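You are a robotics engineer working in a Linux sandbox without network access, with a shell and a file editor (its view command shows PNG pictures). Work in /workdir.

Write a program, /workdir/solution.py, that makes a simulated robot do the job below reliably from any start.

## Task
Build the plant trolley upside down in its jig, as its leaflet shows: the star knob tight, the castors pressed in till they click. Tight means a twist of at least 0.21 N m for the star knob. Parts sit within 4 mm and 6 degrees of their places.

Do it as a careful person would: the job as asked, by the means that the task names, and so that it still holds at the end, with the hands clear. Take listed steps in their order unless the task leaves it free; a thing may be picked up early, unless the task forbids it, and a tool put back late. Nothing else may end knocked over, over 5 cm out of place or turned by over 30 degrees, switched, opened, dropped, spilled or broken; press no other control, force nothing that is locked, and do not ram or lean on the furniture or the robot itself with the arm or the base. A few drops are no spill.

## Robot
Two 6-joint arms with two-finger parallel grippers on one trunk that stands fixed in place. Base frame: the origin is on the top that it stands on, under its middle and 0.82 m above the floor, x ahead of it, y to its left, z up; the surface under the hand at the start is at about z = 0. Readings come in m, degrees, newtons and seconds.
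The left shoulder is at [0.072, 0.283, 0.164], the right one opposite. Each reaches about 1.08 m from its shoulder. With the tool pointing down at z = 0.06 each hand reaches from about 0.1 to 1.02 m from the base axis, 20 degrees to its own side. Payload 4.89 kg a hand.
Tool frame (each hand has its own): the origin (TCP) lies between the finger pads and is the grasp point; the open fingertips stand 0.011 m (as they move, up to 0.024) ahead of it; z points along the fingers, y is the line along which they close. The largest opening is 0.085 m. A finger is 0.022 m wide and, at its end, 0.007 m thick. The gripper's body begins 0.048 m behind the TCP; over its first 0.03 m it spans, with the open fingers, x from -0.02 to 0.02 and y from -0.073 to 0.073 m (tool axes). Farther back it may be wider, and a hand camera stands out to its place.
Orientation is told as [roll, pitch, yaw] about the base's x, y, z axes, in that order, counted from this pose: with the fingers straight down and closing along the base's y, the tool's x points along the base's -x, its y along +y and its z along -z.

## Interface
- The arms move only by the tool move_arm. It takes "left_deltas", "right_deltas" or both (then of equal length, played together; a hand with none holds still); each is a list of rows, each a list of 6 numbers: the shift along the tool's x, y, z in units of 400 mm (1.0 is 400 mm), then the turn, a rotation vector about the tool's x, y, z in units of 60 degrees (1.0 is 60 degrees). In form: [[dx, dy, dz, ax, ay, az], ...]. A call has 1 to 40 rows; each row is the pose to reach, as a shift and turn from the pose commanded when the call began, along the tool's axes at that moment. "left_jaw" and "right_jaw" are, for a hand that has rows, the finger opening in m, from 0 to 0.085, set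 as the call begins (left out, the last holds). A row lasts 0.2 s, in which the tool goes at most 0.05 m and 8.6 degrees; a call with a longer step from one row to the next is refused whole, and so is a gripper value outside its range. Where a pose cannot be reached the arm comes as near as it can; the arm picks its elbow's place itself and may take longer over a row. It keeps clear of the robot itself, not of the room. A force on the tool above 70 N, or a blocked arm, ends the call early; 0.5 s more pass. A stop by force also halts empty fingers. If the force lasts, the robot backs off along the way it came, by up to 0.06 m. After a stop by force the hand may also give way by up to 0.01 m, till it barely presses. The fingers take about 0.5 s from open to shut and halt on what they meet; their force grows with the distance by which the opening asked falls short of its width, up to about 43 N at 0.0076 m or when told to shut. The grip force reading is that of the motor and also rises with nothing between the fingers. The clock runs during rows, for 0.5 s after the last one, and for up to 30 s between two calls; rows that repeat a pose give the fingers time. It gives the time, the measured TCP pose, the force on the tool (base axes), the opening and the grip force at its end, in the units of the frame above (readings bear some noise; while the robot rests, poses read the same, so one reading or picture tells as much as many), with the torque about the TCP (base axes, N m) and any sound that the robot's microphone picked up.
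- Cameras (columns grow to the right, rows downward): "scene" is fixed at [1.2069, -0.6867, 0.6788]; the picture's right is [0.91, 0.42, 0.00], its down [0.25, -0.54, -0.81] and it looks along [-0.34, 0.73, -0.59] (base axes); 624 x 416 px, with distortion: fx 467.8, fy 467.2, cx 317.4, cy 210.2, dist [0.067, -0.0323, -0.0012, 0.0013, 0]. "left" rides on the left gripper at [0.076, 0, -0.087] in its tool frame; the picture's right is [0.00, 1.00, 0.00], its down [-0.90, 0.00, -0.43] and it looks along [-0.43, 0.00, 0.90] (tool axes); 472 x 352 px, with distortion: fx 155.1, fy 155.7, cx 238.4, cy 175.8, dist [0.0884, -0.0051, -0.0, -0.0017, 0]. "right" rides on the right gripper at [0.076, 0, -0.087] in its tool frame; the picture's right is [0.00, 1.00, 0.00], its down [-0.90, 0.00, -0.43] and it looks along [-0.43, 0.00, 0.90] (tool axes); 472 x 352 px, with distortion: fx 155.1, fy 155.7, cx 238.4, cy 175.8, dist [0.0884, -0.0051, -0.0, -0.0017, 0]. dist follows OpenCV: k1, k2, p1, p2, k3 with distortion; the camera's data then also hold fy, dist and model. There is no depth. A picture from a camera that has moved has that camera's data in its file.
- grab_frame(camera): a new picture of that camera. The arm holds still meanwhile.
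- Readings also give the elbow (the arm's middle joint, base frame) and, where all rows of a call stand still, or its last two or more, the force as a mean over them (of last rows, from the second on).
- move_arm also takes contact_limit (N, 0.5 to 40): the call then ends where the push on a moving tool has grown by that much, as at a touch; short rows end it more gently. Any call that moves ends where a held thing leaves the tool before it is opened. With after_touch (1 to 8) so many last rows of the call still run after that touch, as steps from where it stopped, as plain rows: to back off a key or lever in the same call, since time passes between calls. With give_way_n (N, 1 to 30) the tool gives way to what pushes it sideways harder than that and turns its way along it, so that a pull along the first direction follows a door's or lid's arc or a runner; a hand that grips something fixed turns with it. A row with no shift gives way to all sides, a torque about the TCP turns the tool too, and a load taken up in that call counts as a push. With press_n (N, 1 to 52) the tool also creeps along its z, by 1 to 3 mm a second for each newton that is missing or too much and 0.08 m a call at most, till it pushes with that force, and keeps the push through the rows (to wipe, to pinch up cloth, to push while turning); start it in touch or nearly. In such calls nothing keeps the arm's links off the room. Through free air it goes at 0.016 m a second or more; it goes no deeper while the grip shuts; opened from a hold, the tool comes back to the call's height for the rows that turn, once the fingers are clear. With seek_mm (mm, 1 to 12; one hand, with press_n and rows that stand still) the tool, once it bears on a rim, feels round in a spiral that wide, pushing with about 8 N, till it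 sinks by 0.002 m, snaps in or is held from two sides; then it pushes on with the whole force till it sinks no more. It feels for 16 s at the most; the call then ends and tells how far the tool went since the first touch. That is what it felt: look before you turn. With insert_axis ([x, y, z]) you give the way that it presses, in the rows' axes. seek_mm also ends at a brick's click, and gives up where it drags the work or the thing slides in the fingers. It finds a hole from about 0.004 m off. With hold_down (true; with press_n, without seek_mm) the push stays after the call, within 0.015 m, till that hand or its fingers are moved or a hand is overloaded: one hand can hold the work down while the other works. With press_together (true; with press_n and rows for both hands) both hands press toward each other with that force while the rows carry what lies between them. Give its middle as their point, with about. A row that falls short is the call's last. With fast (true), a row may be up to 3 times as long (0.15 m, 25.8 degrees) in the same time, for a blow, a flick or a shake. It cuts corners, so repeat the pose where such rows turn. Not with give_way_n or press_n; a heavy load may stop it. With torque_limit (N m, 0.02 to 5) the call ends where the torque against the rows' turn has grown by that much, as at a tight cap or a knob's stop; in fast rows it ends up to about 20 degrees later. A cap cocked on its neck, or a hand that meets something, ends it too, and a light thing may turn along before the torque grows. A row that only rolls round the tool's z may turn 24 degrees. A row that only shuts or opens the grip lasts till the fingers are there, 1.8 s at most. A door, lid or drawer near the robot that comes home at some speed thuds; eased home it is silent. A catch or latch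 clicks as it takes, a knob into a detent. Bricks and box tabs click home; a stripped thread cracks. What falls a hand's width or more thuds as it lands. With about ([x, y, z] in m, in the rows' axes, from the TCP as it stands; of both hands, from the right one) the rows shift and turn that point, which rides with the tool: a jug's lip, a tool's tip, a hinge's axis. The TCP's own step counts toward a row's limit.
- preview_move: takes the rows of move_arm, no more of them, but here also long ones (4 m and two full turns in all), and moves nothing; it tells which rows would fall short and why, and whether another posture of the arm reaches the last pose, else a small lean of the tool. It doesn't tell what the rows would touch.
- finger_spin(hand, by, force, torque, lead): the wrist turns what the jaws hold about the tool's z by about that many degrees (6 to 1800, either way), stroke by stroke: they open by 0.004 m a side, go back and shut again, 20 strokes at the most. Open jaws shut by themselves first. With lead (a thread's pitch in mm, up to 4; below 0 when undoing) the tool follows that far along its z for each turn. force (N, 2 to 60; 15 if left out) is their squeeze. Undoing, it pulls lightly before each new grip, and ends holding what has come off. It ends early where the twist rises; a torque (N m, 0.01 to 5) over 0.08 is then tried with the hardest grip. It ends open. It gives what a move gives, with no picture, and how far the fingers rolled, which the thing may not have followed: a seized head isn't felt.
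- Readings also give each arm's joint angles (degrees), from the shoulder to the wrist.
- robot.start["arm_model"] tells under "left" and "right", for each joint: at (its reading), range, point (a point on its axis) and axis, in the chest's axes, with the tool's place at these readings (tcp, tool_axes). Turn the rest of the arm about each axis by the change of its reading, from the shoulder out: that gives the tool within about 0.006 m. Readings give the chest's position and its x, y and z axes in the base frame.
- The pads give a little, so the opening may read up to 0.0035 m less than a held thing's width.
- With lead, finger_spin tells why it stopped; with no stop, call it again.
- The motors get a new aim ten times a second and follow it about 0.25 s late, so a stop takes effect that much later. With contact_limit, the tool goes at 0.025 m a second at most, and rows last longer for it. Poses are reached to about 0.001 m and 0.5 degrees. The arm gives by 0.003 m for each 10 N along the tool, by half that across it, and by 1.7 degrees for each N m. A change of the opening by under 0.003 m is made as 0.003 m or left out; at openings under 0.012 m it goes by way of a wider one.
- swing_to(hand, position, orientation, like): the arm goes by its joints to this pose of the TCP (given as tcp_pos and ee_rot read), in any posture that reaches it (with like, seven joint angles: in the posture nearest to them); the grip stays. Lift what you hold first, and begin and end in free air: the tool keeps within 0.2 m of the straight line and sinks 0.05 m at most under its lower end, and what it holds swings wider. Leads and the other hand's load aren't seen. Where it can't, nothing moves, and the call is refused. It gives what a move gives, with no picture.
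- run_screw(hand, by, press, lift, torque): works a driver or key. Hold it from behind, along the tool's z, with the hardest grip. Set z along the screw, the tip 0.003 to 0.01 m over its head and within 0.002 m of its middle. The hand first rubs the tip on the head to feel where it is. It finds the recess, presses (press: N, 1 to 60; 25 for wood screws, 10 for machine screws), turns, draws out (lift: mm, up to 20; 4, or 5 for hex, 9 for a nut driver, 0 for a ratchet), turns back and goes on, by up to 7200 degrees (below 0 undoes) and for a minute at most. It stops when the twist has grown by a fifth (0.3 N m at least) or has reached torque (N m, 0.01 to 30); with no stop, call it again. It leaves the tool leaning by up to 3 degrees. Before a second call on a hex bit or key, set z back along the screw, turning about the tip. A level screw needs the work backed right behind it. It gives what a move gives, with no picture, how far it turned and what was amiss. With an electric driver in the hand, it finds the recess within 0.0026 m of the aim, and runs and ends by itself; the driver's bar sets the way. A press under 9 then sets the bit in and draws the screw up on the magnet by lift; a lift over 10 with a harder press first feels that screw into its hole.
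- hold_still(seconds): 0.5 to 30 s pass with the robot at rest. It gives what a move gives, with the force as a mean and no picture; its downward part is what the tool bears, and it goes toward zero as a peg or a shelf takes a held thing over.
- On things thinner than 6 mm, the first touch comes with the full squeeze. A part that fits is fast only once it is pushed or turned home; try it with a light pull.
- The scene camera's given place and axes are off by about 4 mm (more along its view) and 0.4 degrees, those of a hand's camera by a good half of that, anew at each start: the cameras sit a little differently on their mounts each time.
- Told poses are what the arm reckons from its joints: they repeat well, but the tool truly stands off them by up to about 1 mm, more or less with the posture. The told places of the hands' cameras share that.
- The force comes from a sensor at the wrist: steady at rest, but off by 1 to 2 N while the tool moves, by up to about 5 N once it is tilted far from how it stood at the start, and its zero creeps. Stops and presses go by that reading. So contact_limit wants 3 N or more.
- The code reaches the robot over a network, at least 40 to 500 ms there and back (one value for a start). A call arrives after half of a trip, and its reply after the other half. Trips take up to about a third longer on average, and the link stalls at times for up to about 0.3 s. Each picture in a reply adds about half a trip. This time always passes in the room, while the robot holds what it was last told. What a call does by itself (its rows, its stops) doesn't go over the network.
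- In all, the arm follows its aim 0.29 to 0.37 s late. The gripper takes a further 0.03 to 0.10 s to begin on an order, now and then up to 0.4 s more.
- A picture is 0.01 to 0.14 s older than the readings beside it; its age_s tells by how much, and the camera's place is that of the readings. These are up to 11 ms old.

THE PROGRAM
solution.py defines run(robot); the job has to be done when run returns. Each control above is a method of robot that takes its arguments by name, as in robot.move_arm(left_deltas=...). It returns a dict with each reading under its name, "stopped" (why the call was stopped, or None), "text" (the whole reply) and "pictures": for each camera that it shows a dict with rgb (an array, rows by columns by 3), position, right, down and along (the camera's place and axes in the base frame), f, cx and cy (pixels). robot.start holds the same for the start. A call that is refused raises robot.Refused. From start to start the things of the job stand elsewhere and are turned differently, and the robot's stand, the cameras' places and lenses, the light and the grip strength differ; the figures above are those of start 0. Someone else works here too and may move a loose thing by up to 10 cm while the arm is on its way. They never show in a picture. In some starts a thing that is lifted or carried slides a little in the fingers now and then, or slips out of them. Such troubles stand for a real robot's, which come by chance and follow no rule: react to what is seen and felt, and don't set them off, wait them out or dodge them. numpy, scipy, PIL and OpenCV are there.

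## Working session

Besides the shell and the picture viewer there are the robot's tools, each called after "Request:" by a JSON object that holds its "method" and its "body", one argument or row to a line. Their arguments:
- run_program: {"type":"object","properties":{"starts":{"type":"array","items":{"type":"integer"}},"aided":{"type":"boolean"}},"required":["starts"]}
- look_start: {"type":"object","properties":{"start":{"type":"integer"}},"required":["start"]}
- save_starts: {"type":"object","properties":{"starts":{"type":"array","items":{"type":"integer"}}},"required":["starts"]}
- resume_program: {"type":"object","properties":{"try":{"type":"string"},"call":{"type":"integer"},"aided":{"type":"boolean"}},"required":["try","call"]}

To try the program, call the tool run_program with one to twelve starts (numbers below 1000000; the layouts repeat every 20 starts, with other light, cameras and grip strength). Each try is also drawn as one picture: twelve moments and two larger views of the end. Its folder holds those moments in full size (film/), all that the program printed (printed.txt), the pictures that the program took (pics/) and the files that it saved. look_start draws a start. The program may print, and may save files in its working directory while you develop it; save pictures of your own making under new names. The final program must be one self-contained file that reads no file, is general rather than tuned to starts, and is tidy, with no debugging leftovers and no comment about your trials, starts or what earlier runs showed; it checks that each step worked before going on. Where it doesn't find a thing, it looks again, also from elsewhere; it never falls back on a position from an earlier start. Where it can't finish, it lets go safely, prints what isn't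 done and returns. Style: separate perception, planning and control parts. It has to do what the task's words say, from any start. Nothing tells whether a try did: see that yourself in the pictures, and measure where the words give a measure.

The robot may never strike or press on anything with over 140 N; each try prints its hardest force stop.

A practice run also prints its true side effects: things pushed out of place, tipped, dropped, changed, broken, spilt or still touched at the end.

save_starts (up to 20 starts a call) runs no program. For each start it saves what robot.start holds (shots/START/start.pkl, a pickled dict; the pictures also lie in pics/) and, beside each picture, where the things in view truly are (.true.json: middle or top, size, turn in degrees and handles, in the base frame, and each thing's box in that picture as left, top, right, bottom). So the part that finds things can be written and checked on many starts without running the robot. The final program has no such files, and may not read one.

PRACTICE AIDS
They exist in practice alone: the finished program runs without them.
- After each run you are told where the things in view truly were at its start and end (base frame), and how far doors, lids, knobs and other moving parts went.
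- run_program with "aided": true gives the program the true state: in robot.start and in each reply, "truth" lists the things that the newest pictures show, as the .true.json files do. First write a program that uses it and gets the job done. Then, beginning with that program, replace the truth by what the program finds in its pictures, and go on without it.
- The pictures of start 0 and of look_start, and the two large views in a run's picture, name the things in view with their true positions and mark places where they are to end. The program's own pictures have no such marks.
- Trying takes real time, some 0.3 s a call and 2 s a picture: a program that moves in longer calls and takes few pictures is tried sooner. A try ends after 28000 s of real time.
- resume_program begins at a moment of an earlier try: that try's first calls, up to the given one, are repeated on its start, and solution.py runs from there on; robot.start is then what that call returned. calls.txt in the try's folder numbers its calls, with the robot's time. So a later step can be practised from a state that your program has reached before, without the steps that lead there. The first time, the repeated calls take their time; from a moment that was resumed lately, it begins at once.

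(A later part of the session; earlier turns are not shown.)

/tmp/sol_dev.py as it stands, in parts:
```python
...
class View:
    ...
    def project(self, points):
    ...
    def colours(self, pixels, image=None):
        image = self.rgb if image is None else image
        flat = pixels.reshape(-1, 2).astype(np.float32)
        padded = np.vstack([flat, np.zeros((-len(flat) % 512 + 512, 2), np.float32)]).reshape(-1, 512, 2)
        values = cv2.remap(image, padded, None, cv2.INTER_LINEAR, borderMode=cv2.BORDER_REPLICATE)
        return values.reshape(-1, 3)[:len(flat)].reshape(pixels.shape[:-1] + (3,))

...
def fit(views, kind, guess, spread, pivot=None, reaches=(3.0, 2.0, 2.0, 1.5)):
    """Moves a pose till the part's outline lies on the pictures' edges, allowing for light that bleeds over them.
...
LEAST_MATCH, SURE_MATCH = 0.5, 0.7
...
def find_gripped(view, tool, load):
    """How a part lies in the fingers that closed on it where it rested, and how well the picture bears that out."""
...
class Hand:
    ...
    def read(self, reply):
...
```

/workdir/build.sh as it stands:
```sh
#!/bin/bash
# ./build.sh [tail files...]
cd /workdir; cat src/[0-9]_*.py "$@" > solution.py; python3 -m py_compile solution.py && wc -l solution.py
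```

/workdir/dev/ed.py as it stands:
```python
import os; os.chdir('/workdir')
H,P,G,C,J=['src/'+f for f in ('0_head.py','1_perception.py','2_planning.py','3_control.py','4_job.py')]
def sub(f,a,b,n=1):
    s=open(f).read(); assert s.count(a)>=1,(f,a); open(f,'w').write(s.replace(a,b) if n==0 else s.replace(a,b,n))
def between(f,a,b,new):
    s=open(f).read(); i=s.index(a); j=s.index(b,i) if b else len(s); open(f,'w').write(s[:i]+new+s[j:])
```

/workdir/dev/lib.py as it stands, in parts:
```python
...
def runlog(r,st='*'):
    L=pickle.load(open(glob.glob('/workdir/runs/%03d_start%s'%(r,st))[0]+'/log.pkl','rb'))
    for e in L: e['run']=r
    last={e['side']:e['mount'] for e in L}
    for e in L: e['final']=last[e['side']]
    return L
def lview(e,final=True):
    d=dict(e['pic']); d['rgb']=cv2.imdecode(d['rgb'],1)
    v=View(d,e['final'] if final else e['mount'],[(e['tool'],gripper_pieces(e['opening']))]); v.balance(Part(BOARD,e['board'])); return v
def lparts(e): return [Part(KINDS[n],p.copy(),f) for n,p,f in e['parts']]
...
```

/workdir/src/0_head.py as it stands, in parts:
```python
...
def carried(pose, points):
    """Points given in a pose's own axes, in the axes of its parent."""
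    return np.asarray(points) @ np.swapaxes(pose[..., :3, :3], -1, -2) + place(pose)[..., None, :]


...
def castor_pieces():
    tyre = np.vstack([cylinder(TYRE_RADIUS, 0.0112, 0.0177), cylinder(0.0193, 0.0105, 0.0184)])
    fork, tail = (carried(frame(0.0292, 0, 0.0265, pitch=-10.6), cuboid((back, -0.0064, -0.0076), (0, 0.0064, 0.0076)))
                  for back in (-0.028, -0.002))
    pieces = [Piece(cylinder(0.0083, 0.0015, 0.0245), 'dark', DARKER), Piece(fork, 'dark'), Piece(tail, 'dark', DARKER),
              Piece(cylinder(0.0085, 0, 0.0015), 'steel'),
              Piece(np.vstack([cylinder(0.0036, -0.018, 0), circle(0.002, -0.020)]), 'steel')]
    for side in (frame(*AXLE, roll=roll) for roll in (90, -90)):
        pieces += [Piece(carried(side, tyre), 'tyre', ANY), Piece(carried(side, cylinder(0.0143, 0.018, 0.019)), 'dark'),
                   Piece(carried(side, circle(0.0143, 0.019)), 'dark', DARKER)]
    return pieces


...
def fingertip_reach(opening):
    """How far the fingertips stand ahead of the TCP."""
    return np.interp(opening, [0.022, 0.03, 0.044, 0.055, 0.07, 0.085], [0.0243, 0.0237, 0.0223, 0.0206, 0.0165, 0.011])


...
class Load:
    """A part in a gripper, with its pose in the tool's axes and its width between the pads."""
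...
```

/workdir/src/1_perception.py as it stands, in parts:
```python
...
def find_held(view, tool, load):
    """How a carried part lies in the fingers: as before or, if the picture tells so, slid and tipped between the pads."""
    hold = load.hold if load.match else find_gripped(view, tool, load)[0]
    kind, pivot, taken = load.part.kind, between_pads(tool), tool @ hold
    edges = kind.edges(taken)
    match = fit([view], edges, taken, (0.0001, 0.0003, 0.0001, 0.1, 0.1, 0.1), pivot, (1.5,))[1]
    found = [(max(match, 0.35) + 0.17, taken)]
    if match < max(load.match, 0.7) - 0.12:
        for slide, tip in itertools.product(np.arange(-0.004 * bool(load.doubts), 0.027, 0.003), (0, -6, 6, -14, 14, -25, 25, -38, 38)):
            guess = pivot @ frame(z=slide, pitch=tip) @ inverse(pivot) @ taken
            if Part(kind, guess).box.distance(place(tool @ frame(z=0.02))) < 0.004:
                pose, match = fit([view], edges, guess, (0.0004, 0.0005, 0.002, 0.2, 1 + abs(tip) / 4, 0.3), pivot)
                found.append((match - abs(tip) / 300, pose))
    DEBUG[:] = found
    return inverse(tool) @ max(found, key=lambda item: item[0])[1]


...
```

View /tmp/m.png

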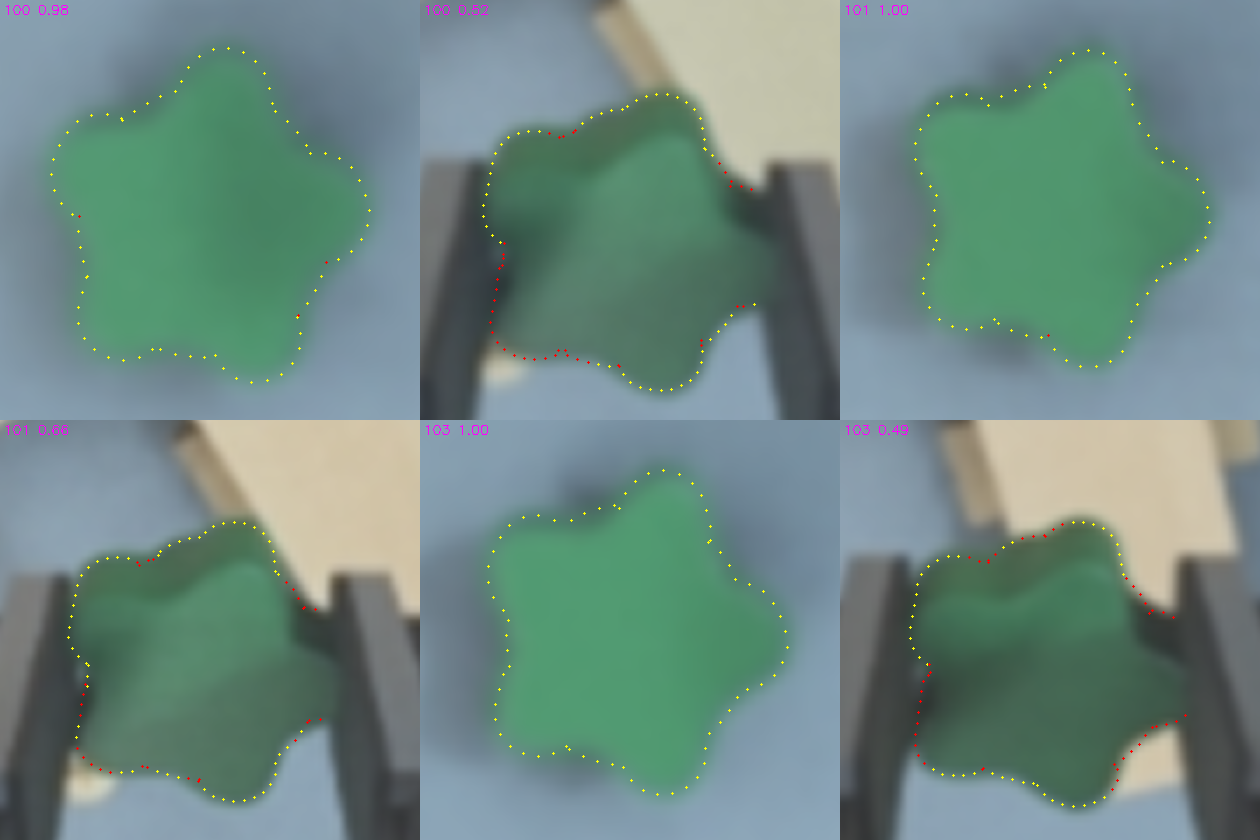

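```bash
cd /workdir/dev && sed -i 's/Piece(cylinder(0.0083, 0.0015, 0.0245)/Piece(cylinder(0.0086, 0.0015, 0.0245)/' ../src/0_head.py && cat > s4.py <<'EOF'
from lib import *
RUNS=eval(open('/workdir/dev/runs.txt').read())
for r,st in RUNS:
    for e in runlog(r,st):
        if not e['load']: continue
        p=lparts(e)[e['load'][0]]; v=lview(e); tool=e['tool']; w=e['opening']; tip=fingertip_reach(w)
        # symmetric centre of finger backs, on plane x=0.011 (face towards camera), rows z in tip-0.03..tip-0.005
        ys=np.arange(-0.05,0.05001,0.0002); zs=np.linspace(tip-0.028,tip-0.008,10)
        g=v.colours(v.project(carried(tool,np.array([[0.011,y,z] for z in zs for y in ys])))).mean(axis=-1).reshape(len(zs),-1)
        g=np.abs(np.gradient(g,axis=1)); g=np.minimum(g,2.0); m=(np.abs(ys)>w/2-0.003)&(np.abs(ys)<w/2+0.014); best=[]
        for k in range(-25,26):
            a=np.roll(g,-k,axis=1); best.append((a*a[:,::-1]*m).sum())
        c=(np.argmax(best)-25)*0.2
        h=find_gripped(v,tool,Load(p,e['load'][1],w))[0]
        print(st,e['side'],'%-10s pads centre %.1f  part middle %.1f (from pick %.1f)'%(p.kind.name,c,1000*carried(h,[p.kind.middle])[0,1],1000*carried(e['load'][1],[p.kind.middle])[0,1]))
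EOF
python3 s4.py | sort -s -k1,2
```

```text
100 left washer     pads centre -0.8  part middle -0.6 (from pick -0.6)
100 left star knob  pads centre 2.0  part middle 2.8 (from pick -0.2)
100 left end guard  pads centre -1.0  part middle -1.1 (from pick 0.6)
100 left end guard  pads centre -0.4  part middle -0.6 (from pick 0.1)
100 left socket     pads centre -0.4  part middle 1.1 (from pick 1.1)
100 left socket     pads centre -0.6  part middle -0.5 (from pick -0.3)
100 left socket     pads centre -0.4  part middle -0.4 (from pick 0.0)
100 left socket     pads centre -0.6  part middle -0.6 (from pick -0.4)
100 left castor     pads centre -1.4  part middle -2.1 (from pick 0.3)
100 right cross beam pads centre 1.0  part middle 0.9 (from pick -0.1)
100 right end guard  pads centre -1.2  part middle -1.3 (from pick -0.4)
100 right end guard  pads centre -1.0  part middle -1.0 (from pick 0.4)
101 left washer     pads centre 0.8  part middle 0.9 (from pick -0.4)
101 left star knob  pads centre 1.6  part middle 2.7 (from pick -0.1)
101 left end guard  pads centre 0.4  part middle 0.0 (from pick -0.4)
101 left end guard  pads centre 1.6  part middle 1.7 (from pick -0.2)
101 left socket     pads centre 0.6  part middle 0.5 (from pick -0.3)
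101 left socket     pads centre 1.0  part middle 0.8 (from pick 0.0)
101 left socket     pads centre 1.0  part middle 0.8 (from pick 0.2)
101 left socket     pads centre 1.2  part middle 1.3 (from pick 0.4)
101 left castor     pads centre 0.2  part middle -0.2 (from pick 0.1)
101 left castor     pads centre 1.4  part middle 1.7 (from pick 0.8)
101 left castor     pads centre 0.6  part middle 0.1 (from pick -0.2)
101 left castor     pads centre 1.6  part middle 0.5 (from pick 0.5)
101 right cross beam pads centre 1.4  part middle 1.4 (from pick -0.2)
101 right end guard  pads centre -0.8  part middle -1.0 (from pick -0.1)
101 right end guard  pads centre -0.2  part middle -0.4 (from pick -0.3)
102 left washer     pads centre 2.0  part middle 2.0 (from pick 1.2)
102 right cross beam pads centre 2.0  part middle 1.9 (from pick -0.3)
103 left washer     pads centre 1.6  part middle 1.6 (from pick 0.8)
103 left star knob  pads centre 0.4  part middle -0.1 (from pick -0.1)
103 left end guard  pads centre 1.2  part middle 1.4 (from pick 0.4)
103 left end guard  pads centre 0.8  part middle 0.9 (from pick -0.3)
103 left socket     pads centre 1.6  part middle 1.5 (from pick 0.3)
103 left socket     pads centre 1.6  part middle 1.8 (from pick -0.3)
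103 left socket     pads centre 1.2  part middle 0.8 (from pick -0.5)
103 left socket     pads centre 1.8  part middle 1.8 (from pick -0.1)
103 left castor     pads centre 1.2  part middle 1.2 (from pick 0.0)
103 left castor     pads centre 1.2  part middle 1.5 (from pick 0.5)
103 left castor     pads centre -1.0  part middle -1.3 (from pick -0.1)
103 left castor     pads centre 0.4  part middle 0.9 (from pick 0.2)
103 right cross beam pads centre 0.6  part middle 0.4 (from pick 0.4)
103 right end guard  pads centre 0.0  part middle 0.0 (from pick 0.3)
103 right end guard  pads centre -0.6  part middle -0.6 (from pick -0.2)
104 right cross beam pads centre 0.8  part middle 0.8 (from pick 0.1)
```

```bash
cd /workdir/dev && python3 - <<'EOF'
from ed import *
sub(P,'''    match = fit([view], edges, taken, (0.0001, 0.0003, 0.0001, 0.1, 0.1, 0.1), pivot, (1.5,))[1]
    found = [(max(match, 0.35) + 0.17, taken)]
''','''    pose, match = fit([view], edges, taken, (0.00005, 0.001, 0.00005, 0.1, 0.1, 0.1), pivot, (3.0, 2.0, 1.5))
    taken = pose if match > LEAST_MATCH else taken
    found = [(max(match, 0.35) + 0.17, taken)]
''')
EOF
cd .. && ./build.sh dev/tail.py
```

```text
2025 solution.py
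```

Request:
{"method": "run_program", "body": {
  "starts": [105,106],
  "aided": true
}}

```text
start 105: the program ran to its end; ended at 997 s after 475 calls; force stops 0; side effects: none; picture: runs/017_start105/film.png
truly, at the start (base frame, m): cross beam middle [0.855, -0.125, 0.024], turned -180.0 degrees; wide washer middle [0.95, 0.2, 0.026], turned 90.0 degrees; end guard middle [0.926, -0.295, 0.021], turned 180.0 degrees; castor socket middle [0.955, 0.305, 0.027], turned 90.0 degrees; end guard middle [0.93, -0.203, 0.021], turned 90.0 degrees; castor socket middle [0.955, 0.365, 0.027], turned 90.0 degrees; end guard middle [0.82, -0.299, 0.021], turned -90.0 degrees; castor socket middle [0.955, 0.425, 0.027], turned 90.0 degrees; end guard middle [0.816, -0.207, 0.021], turned 180.0 degrees; castor socket middle [0.955, 0.485, 0.027], turned 90.0 degrees; star knob middle [0.76, 0.2, 0.023], turned 90.0 degrees; twin castor middle [0.755, 0.354, 0.049], turned 90.0 degrees; twin castor middle [0.755, 0.469, 0.049], turned 90.0 degrees; twin castor middle [0.84, 0.354, 0.049], turned 90.0 degrees; twin castor middle [0.84, 0.469, 0.049], turned 90.0 degrees; pencil middle [0.425, -0.14, 0.004], turned -95.0 degrees
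truly, at the end (base frame, m): cross beam middle [0.854, 0.089, 0.024], turned -180.0 degrees; wide washer middle [0.854, 0.089, 0.037], turned 67.0 degrees; end guard middle [0.854, -0.032, 0.03], turned -90.0 degrees; castor socket middle [0.854, -0.028, 0.032], turned 72.0 degrees; end guard middle [0.733, 0.089, 0.03], turned -180.0 degrees; castor socket middle [0.854, 0.204, 0.032], turned 39.0 degrees; end guard middle [0.854, 0.208, 0.03], turned 90.0 degrees; castor socket middle [0.97, 0.089, 0.032], turned 81.0 degrees; end guard middle [0.973, 0.089, 0.03], turned 0.0 degrees; castor socket middle [0.738, 0.089, 0.032], turned 54.0 degrees; star knob middle [0.854, 0.089, 0.049], turned 75.0 degrees; twin castor middle [0.853, -0.014, 0.059], turned 91.0 degrees; twin castor middle [0.956, 0.089, 0.059], turned -180.0 degrees; twin castor middle [0.724, 0.089, 0.059], turned -179.0 degrees; twin castor middle [0.854, 0.218, 0.059], turned 90.0 degrees; shelf pin middle [0.667, -0.415, 0.005], turned 31.0 degrees
truly, parts that move: island left top drawer slides from 0 (shut) to 351 (open) mm: 0 at the start, 0 to 0 on the way, 0 at the end; island right top drawer slides from 0 (shut) to 351 (open) mm: 0 at the start, 0 to 0 on the way, 0 at the end
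[66 168] held washer  nom 0.65 best 0.85 shift [-0.4  0.8  2.2] turn [-0.   0.1  0. ] true-est [ 3.1 -2.6  2.5] dyaw 0 dtilt -0
Trying again: the end guard does not seem to sit right.
[170 514] study end guard [851.1 211.4  30. ]
[177 528] tumbled end guard at [849.7 213.5  27.3] -> [851.2 208.1  40. ] yaw 91 tilt 0 match 0.98 cover 0.87 true-est [ 1.8 -0.8 -1. ] dyaw 0 dtilt 0
[177 528] searched end guard True [851.2 208.1  40. ] yaw 91 tilt 0 true-est [ 1.8 -0.8 -1. ] dyaw 0 dtilt 0 [([0.853, 0.211, 0.03], 91.0, 0)]
Trying again: the fingers missed the end guard.
[224 601] study end guard [ 926.5 -297.4   21. ]
[230 612] tumbled end guard at [ 866.3 -308.5   39.3] -> [ 850.2 -308.1   30. ] yaw -177 tilt 0 match 0.92 cover 0.61 true-est [0.6 2.3 0. ] dyaw 0 dtilt -0
[230 612] searched end guard True [ 850.2 -308.1   30. ] yaw -177 tilt 0 true-est [0.6 2.3 0. ] dyaw 0 dtilt -0 [([0.847, -0.306, 0.021], -177.0, 0)]
Trying again: the end guard does not seem to sit right.
[248 640] study end guard [855.4 -36.2  30. ]
[254 650] tumbled end guard at [853.5 -38.5  27.3] -> [855.6 -32.6  39. ] yaw -90 tilt 0 match 0.93 cover 0.87 true-est [-0.6  2.3 -0. ] dyaw -0 dtilt 0
[254 650] searched end guard True [855.6 -32.6  39. ] yaw -90 tilt 0 true-est [-0.6  2.3 -0. ] dyaw -0 dtilt 0 [([0.855, -0.034, 0.03], -90.0, 0)]
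Trying again: the socket does not seem to sit right.
[294 712] study socket [966.3  91.1  32. ]
[300 722] tumbled socket at [964.1  90.8  42.6] -> [967.2  90.2  45. ] yaw -123 tilt 0 match 1.00 cover 0.11 true-est [ 1.8 -1.2 -0. ] dyaw 0 dtilt 0
[300 722] searched socket True [967.2  90.2  45. ] yaw -123 tilt 0 true-est [ 1.8 -1.2 -0. ] dyaw 0 dtilt 0 [([0.969, 0.089, 0.032], 77.0, 0)]
[329 767] held socket SLID nom 0.75 best 0.96 shift [-0.5 -0.4 -0.1] turn [ 0.  -6.6  0. ] true-est [ 2.7 -2.   0.5] dyaw 0 dtilt -7
Trying again: the socket slid in the fingers.
[329 767] == target 0 ('seat', '[851.5 206.9  45. ] yaw 106 tilt 0')
[331 769] held socket  nom 0.87 best 1.04 shift [0.  0.6 0. ] turn [0. 0. 0.] true-est [ 2.4 -3.3  0.6] dyaw 0 dtilt 6
The trolley is built.
[475 996] real 1678 s, cpu 146 s

start 106: the program ran to its end; ended at 1004 s after 428 calls; force stops 0; side effects: none; picture: runs/017_start106/film.png
truly, at the start (base frame, m): cross beam middle [0.855, -0.125, 0.024], turned -180.0 degrees; wide washer middle [0.95, 0.2, 0.026], turned 90.0 degrees; end guard middle [0.926, -0.295, 0.021], turned 180.0 degrees; castor socket middle [0.955, 0.305, 0.027], turned 90.0 degrees; end guard middle [0.93, -0.203, 0.021], turned 90.0 degrees; castor socket middle [0.955, 0.365, 0.027], turned 90.0 degrees; end guard middle [0.82, -0.299, 0.021], turned -90.0 degrees; castor socket middle [0.955, 0.425, 0.027], turned 90.0 degrees; end guard middle [0.816, -0.207, 0.021], turned 180.0 degrees; castor socket middle [0.955, 0.485, 0.027], turned 90.0 degrees; star knob middle [0.76, 0.2, 0.023], turned 90.0 degrees; twin castor middle [0.755, 0.354, 0.049], turned 90.0 degrees; twin castor middle [0.755, 0.469, 0.049], turned 90.0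 degrees; twin castor middle [0.84, 0.354, 0.049], turned 90.0 degrees; twin castor middle [0.84, 0.469, 0.049], turned 90.0 degrees; trolley leaflet middle [0.576, 0.08, 0.133], turned 89.0 degrees
truly, at the end (base frame, m): cross beam middle [0.854, 0.09, 0.024], turned -180.0 degrees; wide washer middle [0.854, 0.09, 0.037], turned 68.0 degrees; end guard middle [0.855, -0.029, 0.03], turned -90.0 degrees; castor socket middle [0.855, -0.025, 0.032], turned 76.0 degrees; end guard middle [0.734, 0.09, 0.03], turned 180.0 degrees; castor socket middle [0.97, 0.091, 0.032], turned 63.0 degrees; end guard middle [0.854, 0.21, 0.03], turned 90.0 degrees; castor socket middle [0.854, 0.207, 0.032], turned 75.0 degrees; end guard middle [0.974, 0.091, 0.03], turned 0.0 degrees; castor socket middle [0.739, 0.09, 0.032], turned 62.0 degrees; star knob middle [0.854, 0.09, 0.049], turned 64.0 degrees; twin castor middle [0.855, -0.012, 0.059], turned 90.0 degrees; twin castor middle [0.957, 0.091, 0.059], turned -180.0 degrees; twin castor middle [0.725, 0.09, 0.059], turned 179.0 degrees; twin castor middle [0.854, 0.22, 0.059], turned 89.0 degrees; shelf pin middle [0.667, -0.415, 0.005], turned 31.0 degrees
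truly, parts that move: island left top drawer slides from 0 (shut) to 351 (open) mm: 0 at the start, 0 to 0 on the way, 0 at the end; island right top drawer slides from 0 (shut) to 351 (open) mm: 0 at the start, 0 to 0 on the way, 0 at the end
Trying again: the fingers missed the end guard.
[105 398] study end guard [ 816.4 -206.2   21. ]
[111 410] tumbled end guard at [ 761.3 -214.6   39.3] -> [ 746.8 -217.8   30. ] yaw -176 tilt 0 match 0.93 cover 0.64 true-est [-0.  -0.9  0. ] dyaw -0 dtilt 0
[111 410] searched end guard True [ 746.8 -217.8   30. ] yaw -176 tilt 0 true-est [-0.  -0.9  0. ] dyaw -0 dtilt 0 [([0.743, -0.219, 0.021], -176.0, 0)]
[111 410] == plan end guard right [ 746.8 -217.8   30. ] yaw -176 tilt 0 cost 21.3 plain lean 0 -> stop [752.5 -13.3  30. ] yaw -120 tilt 0 5s
Trying again: the end guard does not seem to sit right.
[147 485] study end guard [979.2  91.   30. ]
[154 503] tumbled end guard at [980.9  91.   39.3] -> [975.7  91.1  39. ] yaw 0 tilt 0 match 0.93 cover 0.80 true-est [-2.4  0.9 -0. ] dyaw -0 dtilt 0
[154 503] searched end guard True [975.7  91.1  39. ] yaw 0 tilt 0 true-est [-2.4  0.9 -0. ] dyaw -0 dtilt 0 [([0.977, 0.092, 0.03], 0.0, 0)]
[154 503] == plan end guard left [975.7  91.1  39. ] yaw 0 tilt 0 cost 13.9 plain lean 23 -> seat [972.   90.7  39. ] yaw 1 tilt 0 0s
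[384 927] held castor SLID nom 0.56 best 0.79 shift [-2.1  2.1  2.2] turn [-0.  -5.4 -0.1] true-est [0.4 1.  2.9] dyaw -1 dtilt -4
Trying again: the castor slid in the fingers.
[384 927] == target 0 ('seat', '[741.  88.  45.] yaw -180 tilt 0')
The trolley is built.
[428 1004] real 1683 s, cpu 140 s
```

```bash
cd /workdir; grep -v "^.*    ! " runs/017_start105/log.txt | cut -c1-190 | tail -n +4
```

```text
[34 80] board [854.1  90.5  12. ] leaflet [685.6 125.1   0. ] -0.3
[34 80] == plan cross beam right [ 853.9 -124.5   36. ] yaw 180 tilt 0 cost 2.0 plain lean 4 -> seat [856.5  87.5  36. ] yaw -0 tilt 0 0s
[38 119] sight cross beam True 0.89 moved [ 1.6 -3.1  0. ] -0.1 true-est [-0.5  2.6  0. ] dyaw 0 dtilt 0
[43 126] gripped 1.00 shift [-0.4  1.9 -0.2] true-est [-0.1  2.5 -0.2] dyaw -0 dtilt -0
[43 126] gripped w 0.044
[46 130] held cross beam  nom 0.93 best 1.10 shift [ 0.  0. -0.] turn [-0. -0. -0.] true-est [ 0.3  2.3 -0.5] dyaw 0 dtilt -0
[46 130] sight studded beam True 0.70 moved [-1.4 -0.5  0. ] 0.1 true-est [-0.1  3.  -0. ] dyaw 0 dtilt -0
[50 144] lowered -0.4
[54 148] sight cross beam True 1.00 moved [-1.8  0.2  0. ] 1.3 true-est [ 0.7  2.8 -0. ] dyaw -0 dtilt -0
[54 148] == plan washer left [948.8 200.9  27. ] yaw 0 tilt 0 cost 3.5 plain lean 8 -> seat [855.1  87.   39. ] yaw -45 tilt 0 0s
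[58 159] sight washer True 0.82 moved [-1.9 -0.7  0. ] 0.0 true-est [ 2.2 -1.2  0.5] dyaw 0 dtilt 0
[63 165] gripped 0.89 shift [-1.4 -0.  -0.2] true-est [ 3.4 -2.   0.5] dyaw 0 dtilt -0
[63 165] gripped w 0.028
[66 168] held washer  nom 0.65 best 0.85 shift [-0.4  0.8  2.2] turn [-0.   0.1  0. ] true-est [ 3.1 -2.6  2.5] dyaw 0 dtilt -0
[66 168] sight studded beam True 0.82 moved [-2.4  2.6  0. ] 0.5 true-est [ 1.3  0.4 -0. ] dyaw -0 dtilt -0
[70 178] lowered 0.3
[74 182] sight washer True 0.88 moved [-0.7  2.3  0. ] 0.1 true-est [ 1.9 -2.   0.5] dyaw 0 dtilt -0
[74 182] == plan star knob left [758.5 201.2  33. ] yaw -1 tilt 0 cost 0.4 plain lean 0 -> seat [852.7  89.6  60. ] yaw 60 tilt 0 0s
[77 190] sight star knob True 0.98 moved [-1.1 -2.   0. ] 1.4 true-est [ 1.6 -1.3  0.5] dyaw 0 dtilt 0
[82 196] gripped 0.70 shift [ 0.1 -2.4 -0. ] true-est [ 3.  -0.4  0.5] dyaw 0 dtilt -0
[82 196] gripped w 0.0328
[85 200] held star knob  nom 0.71 best 0.88 shift [-0.  -0.2 -0. ] turn [-0.  0.  0.] true-est [ 2.4 -1.  -0. ] dyaw 0 dtilt -0
[85 200] sight studded beam True 0.99 moved [-0.4  1.9  0. ] -0.0 true-est [ 1.7 -1.6 -0. ] dyaw -0 dtilt -0
[96 381] sight star knob True 0.99 moved [ 0.1 -2.4  0. ] -2.2 true-est [ 2.5 -0.8 -0.5] dyaw 0 dtilt -0
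[96 381] == plan end guard right [ 820.3 -209.2   30. ] yaw 180 tilt 0 cost 13.1 plain lean 0 -> stop [751.3 -36.6  30. ] yaw -120 tilt 0 6s
[99 393] sight end guard True 1.00 moved [-0.7 -0.7  0. ] 0.4 true-est [0.1 2.  0. ] dyaw -0 dtilt 0
[104 399] gripped 0.77 shift [-1.2 -1.8 -0.1] true-est [-1.1  1.7 -0.1] dyaw -0 dtilt -0
[104 399] gripped w 0.0507
[107 403] held end guard  nom 0.35 best 0.63 shift [0.3 0.2 1.3] turn [0.  0.3 0. ] true-est [-1.9  0.   0.8] dyaw -0 dtilt -0
[111 410] == plan end guard left [752.2 -36.7  30. ] yaw -120 tilt 0 cost 9.4 plain lean 23 -> seat [968.3  89.5  39. ] yaw 1 tilt 0 0s
[114 415] sight end guard True 1.00 moved [-2.8  2.2  0. ] 0.2 true-est [ 0.4 -2.3  0. ] dyaw -0 dtilt 0
[119 421] gripped 0.98 shift [0.5 1.9 0.2] true-est [ 0.3 -1.8  0. ] dyaw 1 dtilt -0
[119 421] gripped w 0.0512
[123 432] held end guard  nom 0.51 best 0.95 shift [-1.1 -1.7 -0.4] turn [0.  1.  0.2] true-est [ 2.3 -1.3  0.1] dyaw 2 dtilt -1
[123 432] sight cross beam True 0.86 moved [-2.   2.9  0. ] -0.3 true-est [ 2.7 -1.1 -0. ] dyaw 0 dtilt -0
[127 440] lowered 0.0
[132 444] sight end guard True 0.99 moved [-0.4  0.4  0. ] 0.3 true-est [ 3.5 -1.2 -0. ] dyaw -0 dtilt -0
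[132 444] == plan end guard right [ 819.9 -297.2   30. ] yaw -90 tilt 0 cost 5.0 plain lean 0 -> stop [772.4  13.5  30. ] yaw -60 tilt 0 7s
[136 461] sight end guard True 1.00 moved [-0.  -0.9  0. ] 0.2 true-est [0.1 1.8 0. ] dyaw 0 dtilt 0
[141 467] gripped 0.91 shift [ 0.1  0.7 -0. ] true-est [-0.6  2.7 -0. ] dyaw 0 dtilt -0
[141 467] gripped w 0.0507
[144 472] held end guard  nom 0.88 best 1.05 shift [ 0.  -0.8 -0. ] turn [ 0. -0.  0.] true-est [-0.5  2.7 -0.1] dyaw 0 dtilt -0
[148 478] == plan end guard left [772.6  13.4  30. ] yaw -60 tilt 0 cost 1.4 plain lean 0 -> seat [851.7 206.6  39. ] yaw 90 tilt 0 0s
[151 485] sight end guard True 1.00 moved [-2.2  3.7  0. ] 0.1 true-est [ 1.7 -1.9  0. ] dyaw -0 dtilt -0
[156 491] gripped 0.88 shift [-0.7  1.  -0. ] true-est [ 2.9 -2.  -0. ] dyaw -0 dtilt -0
[156 491] gripped w 0.0507
[160 500] held end guard  nom 0.35 best 0.52 shift [ 0.  0. -0.] turn [-0.  0. -0.] true-est [-1.   2.3  0.2] dyaw 0 dtilt -0
[160 500] sight studded beam True 0.88 moved [ 0.4 -2.4  0. ] 0.3 
[164 509] lowered -0.4
[169 513] sight end guard True 1.00 moved [-0.3  2.3  0. ] 0.1 true-est [ 1.9 -0.4 -0. ] dyaw 0 dtilt -0
[169 513] setback: the end guard does not seem to sit right
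[170 514] study end guard [851.1 211.4  30. ]
[177 528] tumbled end guard at [849.7 213.5  27.3] -> [851.2 208.1  40. ] yaw 91 tilt 0 match 0.98 cover 0.87 true-est [ 1.8 -0.8 -1. ] dyaw 0 dtilt 0
[177 528] searched end guard True [851.2 208.1  40. ] yaw 91 tilt 0 true-est [ 1.8 -0.8 -1. ] dyaw 0 dtilt 0 [([0.853, 0.211, 0.03], 91.0, 0)]
[177 528] == plan end guard left [851.2 208.1  40. ] yaw 91 tilt 0 cost 0.3 plain lean 0 -> seat [851.5 204.2  39. ] yaw 91 tilt 0 0s
[180 542] sight end guard True 1.00 moved [-0.2  0.6  0. ] 0.1 true-est [ 2.  -1.4 -1. ] dyaw 0 dtilt 0
[185 548] gripped 0.94 shift [-0.1  0.5  0.1] true-est [ 1.5 -1.6 -0.9] dyaw 0 dtilt -0
[185 548] gripped w 0.0507
[188 550] held end guard  nom 0.90 best 1.07 shift [-0.   0.4 -0. ] turn [ 0. -0. -0.] true-est [ 2.3 -1.4 -0.5] dyaw 0 dtilt -0
[188 550] sight studded beam True 0.97 moved [-0.4  2.7  0. ] -0.0 
[191 555] lowered 1.0
[196 559] sight end guard True 1.00 moved [0.4 0.1 0. ] 0.1 true-est [ 1.6 -1.7 -0. ] dyaw 0 dtilt -0
[196 559] == plan end guard right [ 930.5 -209.5   30. ] yaw 90 tilt 0 cost 1.4 plain lean 0 -> seat [736.3  88.5  39. ] yaw -179 tilt 0 0s
[199 566] sight end guard True 1.00 moved [-0.7 -0.1  0. ] -0.1 true-est [-0.8  1.9  0. ] dyaw 0 dtilt 0
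[204 572] gripped 0.87 shift [-0.8  0.7 -0.1] true-est [-0.5  2.7 -0.1] dyaw 0 dtilt -0
[204 572] gripped w 0.0507
[207 576] held end guard  nom 0.47 best 0.65 shift [-0.  -1.3  1.5] turn [-0.   0.1 -0. ] true-est [-2.4  1.2  1.7] dyaw 0 dtilt -0
[207 576] sight cross beam True 0.98 moved [ 2.  -2.7  0. ] -0.3 true-est [-0.3  2.6 -0. ] dyaw 0 dtilt -0
[210 582] lowered -1.3
[215 587] sight end guard True 1.00 moved [-2.2 -0.9  0. ] 0.3 true-est [-0.4  2.6 -0. ] dyaw 0 dtilt -0
[215 587] == plan end guard right [ 930.1 -297.3   30. ] yaw 177 tilt 0 cost 3.7 plain lean 8 -> seat [853.5 -23.1  39. ] yaw -89 tilt 0 0s
[217 590] sight end guard True 0.97 moved [ 0.1 -0.1  0. ] 2.6 true-est [-0.5  1.4  0. ] dyaw 0 dtilt 0
[223 600] setback: the fingers missed the end guard
[224 601] study end guard [ 926.5 -297.4   21. ]
[230 612] tumbled end guard at [ 866.3 -308.5   39.3] -> [ 850.2 -308.1   30. ] yaw -177 tilt 0 match 0.92 cover 0.61 true-est [0.6 2.3 0. ] dyaw 0 dtilt -0
[230 612] searched end guard True [ 850.2 -308.1   30. ] yaw -177 tilt 0 true-est [0.6 2.3 0. ] dyaw 0 dtilt -0 [([0.847, -0.306, 0.021], -177.0, 0)]
[230 612] == plan end guard right [ 850.2 -308.1   30. ] yaw -177 tilt 0 cost 11.6 plain lean 8 -> seat [853.5 -23.1  39. ] yaw -89 tilt 0 0s
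[232 620] sight end guard True 0.92 moved [1.2 0.3 0. ] 0.1 true-est [-0.7  2.1  0. ] dyaw 0 dtilt -0
[237 627] gripped 0.85 shift [-0.6 -0.4 -0. ] true-est [-2.3  1.5 -0.1] dyaw 0 dtilt -0
[237 627] gripped w 0.0507
[240 632] held end guard  nom 0.35 best 0.59 shift [0.2 0.4 1.8] turn [-0.   0.1  0. ] true-est [-1.2 -1.3  1.6] dyaw 0 dtilt 1
[240 632] sight studded beam True 0.94 moved [ 2.3 -4.8  0. ] -0.2 true-est [-0.6  1.9 -0. ] dyaw 1 dtilt -0
[243 636] lowered -1.9
[248 640] sight end guard True 1.00 moved [-0.1 -3.6  0. ] -0.2 true-est [-0.4  2.2 -0. ] dyaw -0 dtilt -0
[248 640] setback: the end guard does not seem to sit right
[248 640] study end guard [855.4 -36.2  30. ]
[254 650] tumbled end guard at [853.5 -38.5  27.3] -> [855.6 -32.6  39. ] yaw -90 tilt 0 match 0.93 cover 0.87 true-est [-0.6  2.3 -0. ] dyaw -0 dtilt 0
[254 650] searched end guard True [855.6 -32.6  39. ] yaw -90 tilt 0 true-est [-0.6  2.3 -0. ] dyaw -0 dtilt 0 [([0.855, -0.034, 0.03], -90.0, 0)]
[254 650] == plan end guard right [855.6 -32.6  39. ] yaw -90 tilt 0 cost 0.5 plain lean 0 -> seat [855.4 -27.9  39. ] yaw -90 tilt 0 0s
[256 656] sight end guard True 1.00 moved [ 0.2 -0.5  0. ] -0.1 true-est [-0.8  2.8 -0. ] dyaw -0 dtilt 0
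[261 662] gripped 0.96 shift [ 0.1  0.1 -0.1] true-est [-0.9  2.8 -0.1] dyaw 1 dtilt -0
[261 662] gripped w 0.0512
[264 664] held end guard  nom 0.90 best 1.07 shift [-0.  -0.1 -0. ] turn [-0.  0.  0.] true-est [-0.4  3.   0.1] dyaw 1 dtilt -0
[264 664] sight studded beam True 0.97 moved [ 0.3 -1.5  0. ] 0.0 true-est [-0.9  3.5 -0. ] dyaw 1 dtilt -0
[267 669] lowered 0.2
[273 674] sight end guard True 1.00 moved [ 0.1 -0.8  0. ] 0.1 true-est [-0.9  3.  -0. ] dyaw 0 dtilt -0
[273 674] == plan socket left [953.5 425.8  40. ] yaw 0 tilt 0 cost 7.6 plain lean 23 -> seat [966.8  92.1  45. ] yaw -29 tilt 0 1s
[277 684] sight socket True 0.95 moved [-3.1 -0.1  0. ] -0.1 true-est [ 2.6 -1.7 -0. ] dyaw 0 dtilt 0
[282 690] gripped 0.91 shift [ 0.  -0.4  0. ] true-est [ 2.4 -1.1 -0. ] dyaw 0 dtilt -0
[282 690] gripped w 0.0221
[285 695] held socket  nom 0.81 best 0.98 shift [-0.   0.3 -0. ] turn [-0.  0.  0.] true-est [ 2.3 -2.  -0.1] dyaw 0 dtilt -0
[285 695] sight end guard True 1.00 moved [2.9 0.2 0. ] -0.4 true-est [ 2.6 -1.4 -0. ] dyaw 0 dtilt -0
[289 708] lowered 2.2
[293 711] sight socket True 0.98 moved [-4.  -1.3  0. ] -0.0 true-est [ 2.7 -2.1 -0. ] dyaw 0 dtilt -0
[293 711] setback: the socket does not seem to sit right
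[294 712] study socket [966.3  91.1  32. ]
[300 722] tumbled socket at [964.1  90.8  42.6] -> [967.2  90.2  45. ] yaw -123 tilt 0 match 1.00 cover 0.11 true-est [ 1.8 -1.2 -0. ] dyaw 0 dtilt 0
[300 722] searched socket True [967.2  90.2  45. ] yaw -123 tilt 0 true-est [ 1.8 -1.2 -0. ] dyaw 0 dtilt 0 [([0.969, 0.089, 0.032], 77.0, 0)]
[300 722] == plan socket left [967.2  90.2  45. ] yaw -123 tilt 0 cost 11.2 plain lean 27 -> seat [969.7  92.3  45. ] yaw -29 tilt 0 0s
[303 736] sight socket True 1.00 moved [-0.8  0.5  0. ] 0.0 true-est [ 2.6 -1.8 -0. ] dyaw 0 dtilt -0
[308 742] gripped 0.82 shift [ 0.8 -0.   0.4] true-est [ 1.9 -1.3  0. ] dyaw 0 dtilt -0
[308 742] gripped w 0.0221
[311 746] held socket  nom 0.85 best 1.02 shift [0.  0.1 0. ] turn [-0. -0.  0.] true-est [ 2.4 -0.6 -0.6] dyaw 0 dtilt 1
[311 746] sight end guard True 1.00 moved [-3.2 -1.1  0. ] -1.2 true-est [ 2.8 -1.2 -0. ] dyaw -0 dtilt -0
[314 750] lowered -0.4
[319 755] sight socket True 1.00 moved [0.1 0.2 0. ] 0.0 true-est [ 2.1 -1.4 -0. ] dyaw 0 dtilt -0
[319 755] == plan socket left [954.1 365.9  40. ] yaw -0 tilt 0 cost 2.8 plain lean 4 -> seat [851.5 206.9  45. ] yaw 136 tilt 0 1s
[321 758] sight socket True 1.00 moved [-2.2 -0.5  0. ] 0.0 true-est [ 1.1 -1.4 -0. ] dyaw 0 dtilt -0
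[326 764] gripped 0.92 shift [0.1 0.3 0. ] true-est [ 1.2 -1.   0. ] dyaw 0 dtilt -0
[326 764] gripped w 0.0227
[329 767] held socket SLID nom 0.75 best 0.96 shift [-0.5 -0.4 -0.1] turn [ 0.  -6.6  0. ] true-est [ 2.7 -2.   0.5] dyaw 0 dtilt -7
[329 767] setback: the socket slid in the fingers
[329 767] == target 0 ('seat', '[851.5 206.9  45. ] yaw 106 tilt 0')
[331 769] held socket  nom 0.87 best 1.04 shift [0.  0.6 0. ] turn [0. 0. 0.] true-est [ 2.4 -3.3  0.6] dyaw 0 dtilt 6
[331 769] sight end guard True 1.00 moved [ 0.3 -0.3  0. ] -0.6 true-est [ 2.2 -1.4 -0. ] dyaw -0 dtilt -0
[336 792] lowered 2.4
[340 795] sight socket True 1.00 moved [-1.   0.2  0. ] -0.1 true-est [ 2.4 -1.8 -0. ] dyaw 0 dtilt -0
[340 795] == plan socket left [953.7 485.6  40. ] yaw -0 tilt 0 cost 2.8 plain lean 4 -> seat [736.2  85.4  45. ] yaw 121 tilt 0 1s
[342 799] sight socket True 1.00 moved [-2.4 -0.4  0. ] -0.1 true-est [ 1.7 -1.2 -0. ] dyaw 0 dtilt -0
[347 805] gripped 0.83 shift [0.2 0.4 0. ] true-est [ 1.7 -0.7 -0. ] dyaw 0 dtilt -0
[347 805] gripped w 0.0227
[350 810] held socket  nom 0.85 best 1.02 shift [0.  0.1 0. ] turn [ 0. -0. -0.] true-est [ 1.3 -1.2 -0.9] dyaw 0 dtilt -0
[350 810] sight end guard True 1.00 moved [-2.6  3.8  0. ] -0.4 true-est [ 1.2 -1.2 -0. ] dyaw -0 dtilt -0
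[354 819] lowered 1.6
[358 822] sight socket True 0.98 moved [1.9 0.3 0. ] 0.0 true-est [ 1.  -1.4 -0. ] dyaw 0 dtilt -0
[358 822] == plan socket left [954.2 305.8  40. ] yaw 0 tilt 0 cost 4.1 plain lean 8 -> seat [855.9 -30.2  45. ] yaw -44 tilt 0 0s
[360 825] sight socket True 1.00 moved [-2.8 -0.3  0. ] 0.1 true-est [ 2.6 -1.5 -0. ] dyaw 0 dtilt -0
[365 831] gripped 0.79 shift [0.2 0.7 0. ] true-est [ 1.8 -0.8 -0. ] dyaw 0 dtilt -0
[365 831] gripped w 0.0227
[368 836] held socket  nom 0.83 best 1.00 shift [0.  0.3 0. ] turn [-0.  0.  0.] true-est [ 2.  -1.5  0.5] dyaw 0 dtilt -0
[368 836] sight end guard True 1.00 moved [-4.4  3.   0. ] -0.5 true-est [ 2.6 -1.  -0. ] dyaw 0 dtilt -0
[371 840] lowered 1.1
[375 844] sight socket True 1.00 moved [0.4 0.5 0. ] 0.1 true-est [ 2.5 -1.2 -0. ] dyaw 0 dtilt -0
[375 844] == plan castor left [752.5 456.2  35.5] yaw 89 tilt 2 cost 5.4 plain lean 22 -> seat [966.9  91.4  45. ] yaw -179 tilt 0 0s
[377 848] sight castor True 0.89 moved [-1.  -0.4  0. ] -0.2 true-est [ 1.3 -1.4  0.8] dyaw 1 dtilt 0
[382 856] gripped 0.79 shift [-0.9  0.7 -0.4] true-est [ 2.  -2.4  0.8] dyaw -0 dtilt 0
[382 856] gripped w 0.0381
[387 868] held castor  nom 0.68 best 0.85 shift [-0. -1. -0.] turn [ 0. -0.  0.] true-est [ 2.6 -0.3  1.1] dyaw 0 dtilt 1
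[387 868] sight socket True 0.97 moved [-0.2 -1.2  0. ] -0.0 true-est [ 2.3 -1.2 -0. ] dyaw 0 dtilt -0
[390 873] lowered 0.8
[398 881] press True F [-3.3  1.4 31.3] sank 1.9
[403 886] sight castor True 0.93 moved [0.3 0.5 0. ] 0.8 true-est [ 2.2 -1.4  0.8] dyaw -0 dtilt -0
[403 886] == plan castor left [838.5 456.4  35.5] yaw 89 tilt 2 cost 0.4 plain lean 2 -> seat [850.6 206.8  45. ] yaw 90 tilt 0 0s
[406 895] sight castor True 0.91 moved [-2.   0.1  0. ] 0.3 true-est [ 1.4 -2.2  0.8] dyaw 0 dtilt 0
[411 902] gripped 0.81 shift [-0.5  1.8 -0. ] true-est [ 3.2 -2.7  0.8] dyaw 0 dtilt 0
[411 902] gripped w 0.0381
[414 907] held castor  nom 0.81 best 0.98 shift [-0.  -0.3 -0. ] turn [-0. -0.  0.] true-est [ 2.2 -2.1  0.6] dyaw -1 dtilt 1
[414 907] sight socket True 1.00 moved [ 0.9 -0.4  0. ] 0.0 true-est [ 1.5 -1.4 -0. ] dyaw 0 dtilt -0
[417 911] lowered 1.3
[422 916] press True F [-2.3  0.3 24.6] sank 1.8
[427 921] sight castor True 0.92 moved [1.1 0.2 0. ] -0.5 true-est [ 1.3 -1.8  0.8] dyaw 0 dtilt -0
[427 921] == plan castor left [838.2 342.3  35.5] yaw 89 tilt 2 cost 1.3 plain lean 2 -> seat [735.   89.4  45. ] yaw -179 tilt 0 0s
[429 922] sight castor True 0.89 moved [-1.5 -0.8  0. ] 0.8 true-est [ 2.4 -2.2  0.8] dyaw -0 dtilt -0
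[434 930] gripped 0.76 shift [-0.6  1.7 -0. ] true-est [ 2.1 -2.8  0.8] dyaw 1 dtilt -1
[434 930] gripped w 0.0384
[438 939] held castor  nom 0.41 best 0.58 shift [ 0.  0. -0.] turn [-0.  0. -0.] true-est [3.6 1.8 1.1] dyaw 0 dtilt 2
[438 939] sight socket True 1.00 moved [1.5 1.  0. ] 0.0 true-est [ 1.6 -1.4 -0. ] dyaw 0 dtilt -0
[442 950] lowered 0.8
[445 953] press True F [-1.4  1.3 15.2] sank 1.4
[450 958] sight castor True 0.81 moved [-1.3  0.4  0. ] 0.3 true-est [ 2.  -1.6  0.8] dyaw 0 dtilt -0
[450 958] == plan castor left [752.9 340.5  35.5] yaw 91 tilt 2 cost 2.6 plain lean 10 -> seat [851.5 -26.8  45. ] yaw 90 tilt 0 0s
[453 967] sight castor True 0.89 moved [-1.2  0.5  0. ] -1.2 true-est [ 2.1 -1.6  0.8] dyaw 1 dtilt -0
[458 974] gripped 0.79 shift [-0.9  1.5 -0.2] true-est [ 2.6 -2.6  0.8] dyaw 1 dtilt -0
[458 974] gripped w 0.0384
[461 979] held castor  nom 0.85 best 1.02 shift [ 0. -0.  0.] turn [-0.  0.  0.] true-est [ 1.8 -2.6  1. ] dyaw 1 dtilt 1
[461 979] sight socket True 1.00 moved [0.  0.6 0. ] -0.0 true-est [ 1.4 -1.8 -0. ] dyaw 0 dtilt -0
[464 983] lowered 1.4
[469 988] press True F [-1.4  2.6 22. ] sank 1.8
[474 993] sight castor True 0.88 moved [0.4 1.  0. ] 0.2 true-est [ 1.2 -2.   0.8] dyaw 0 dtilt -0
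[475 996] real 1678 s, cpu 146 s
```

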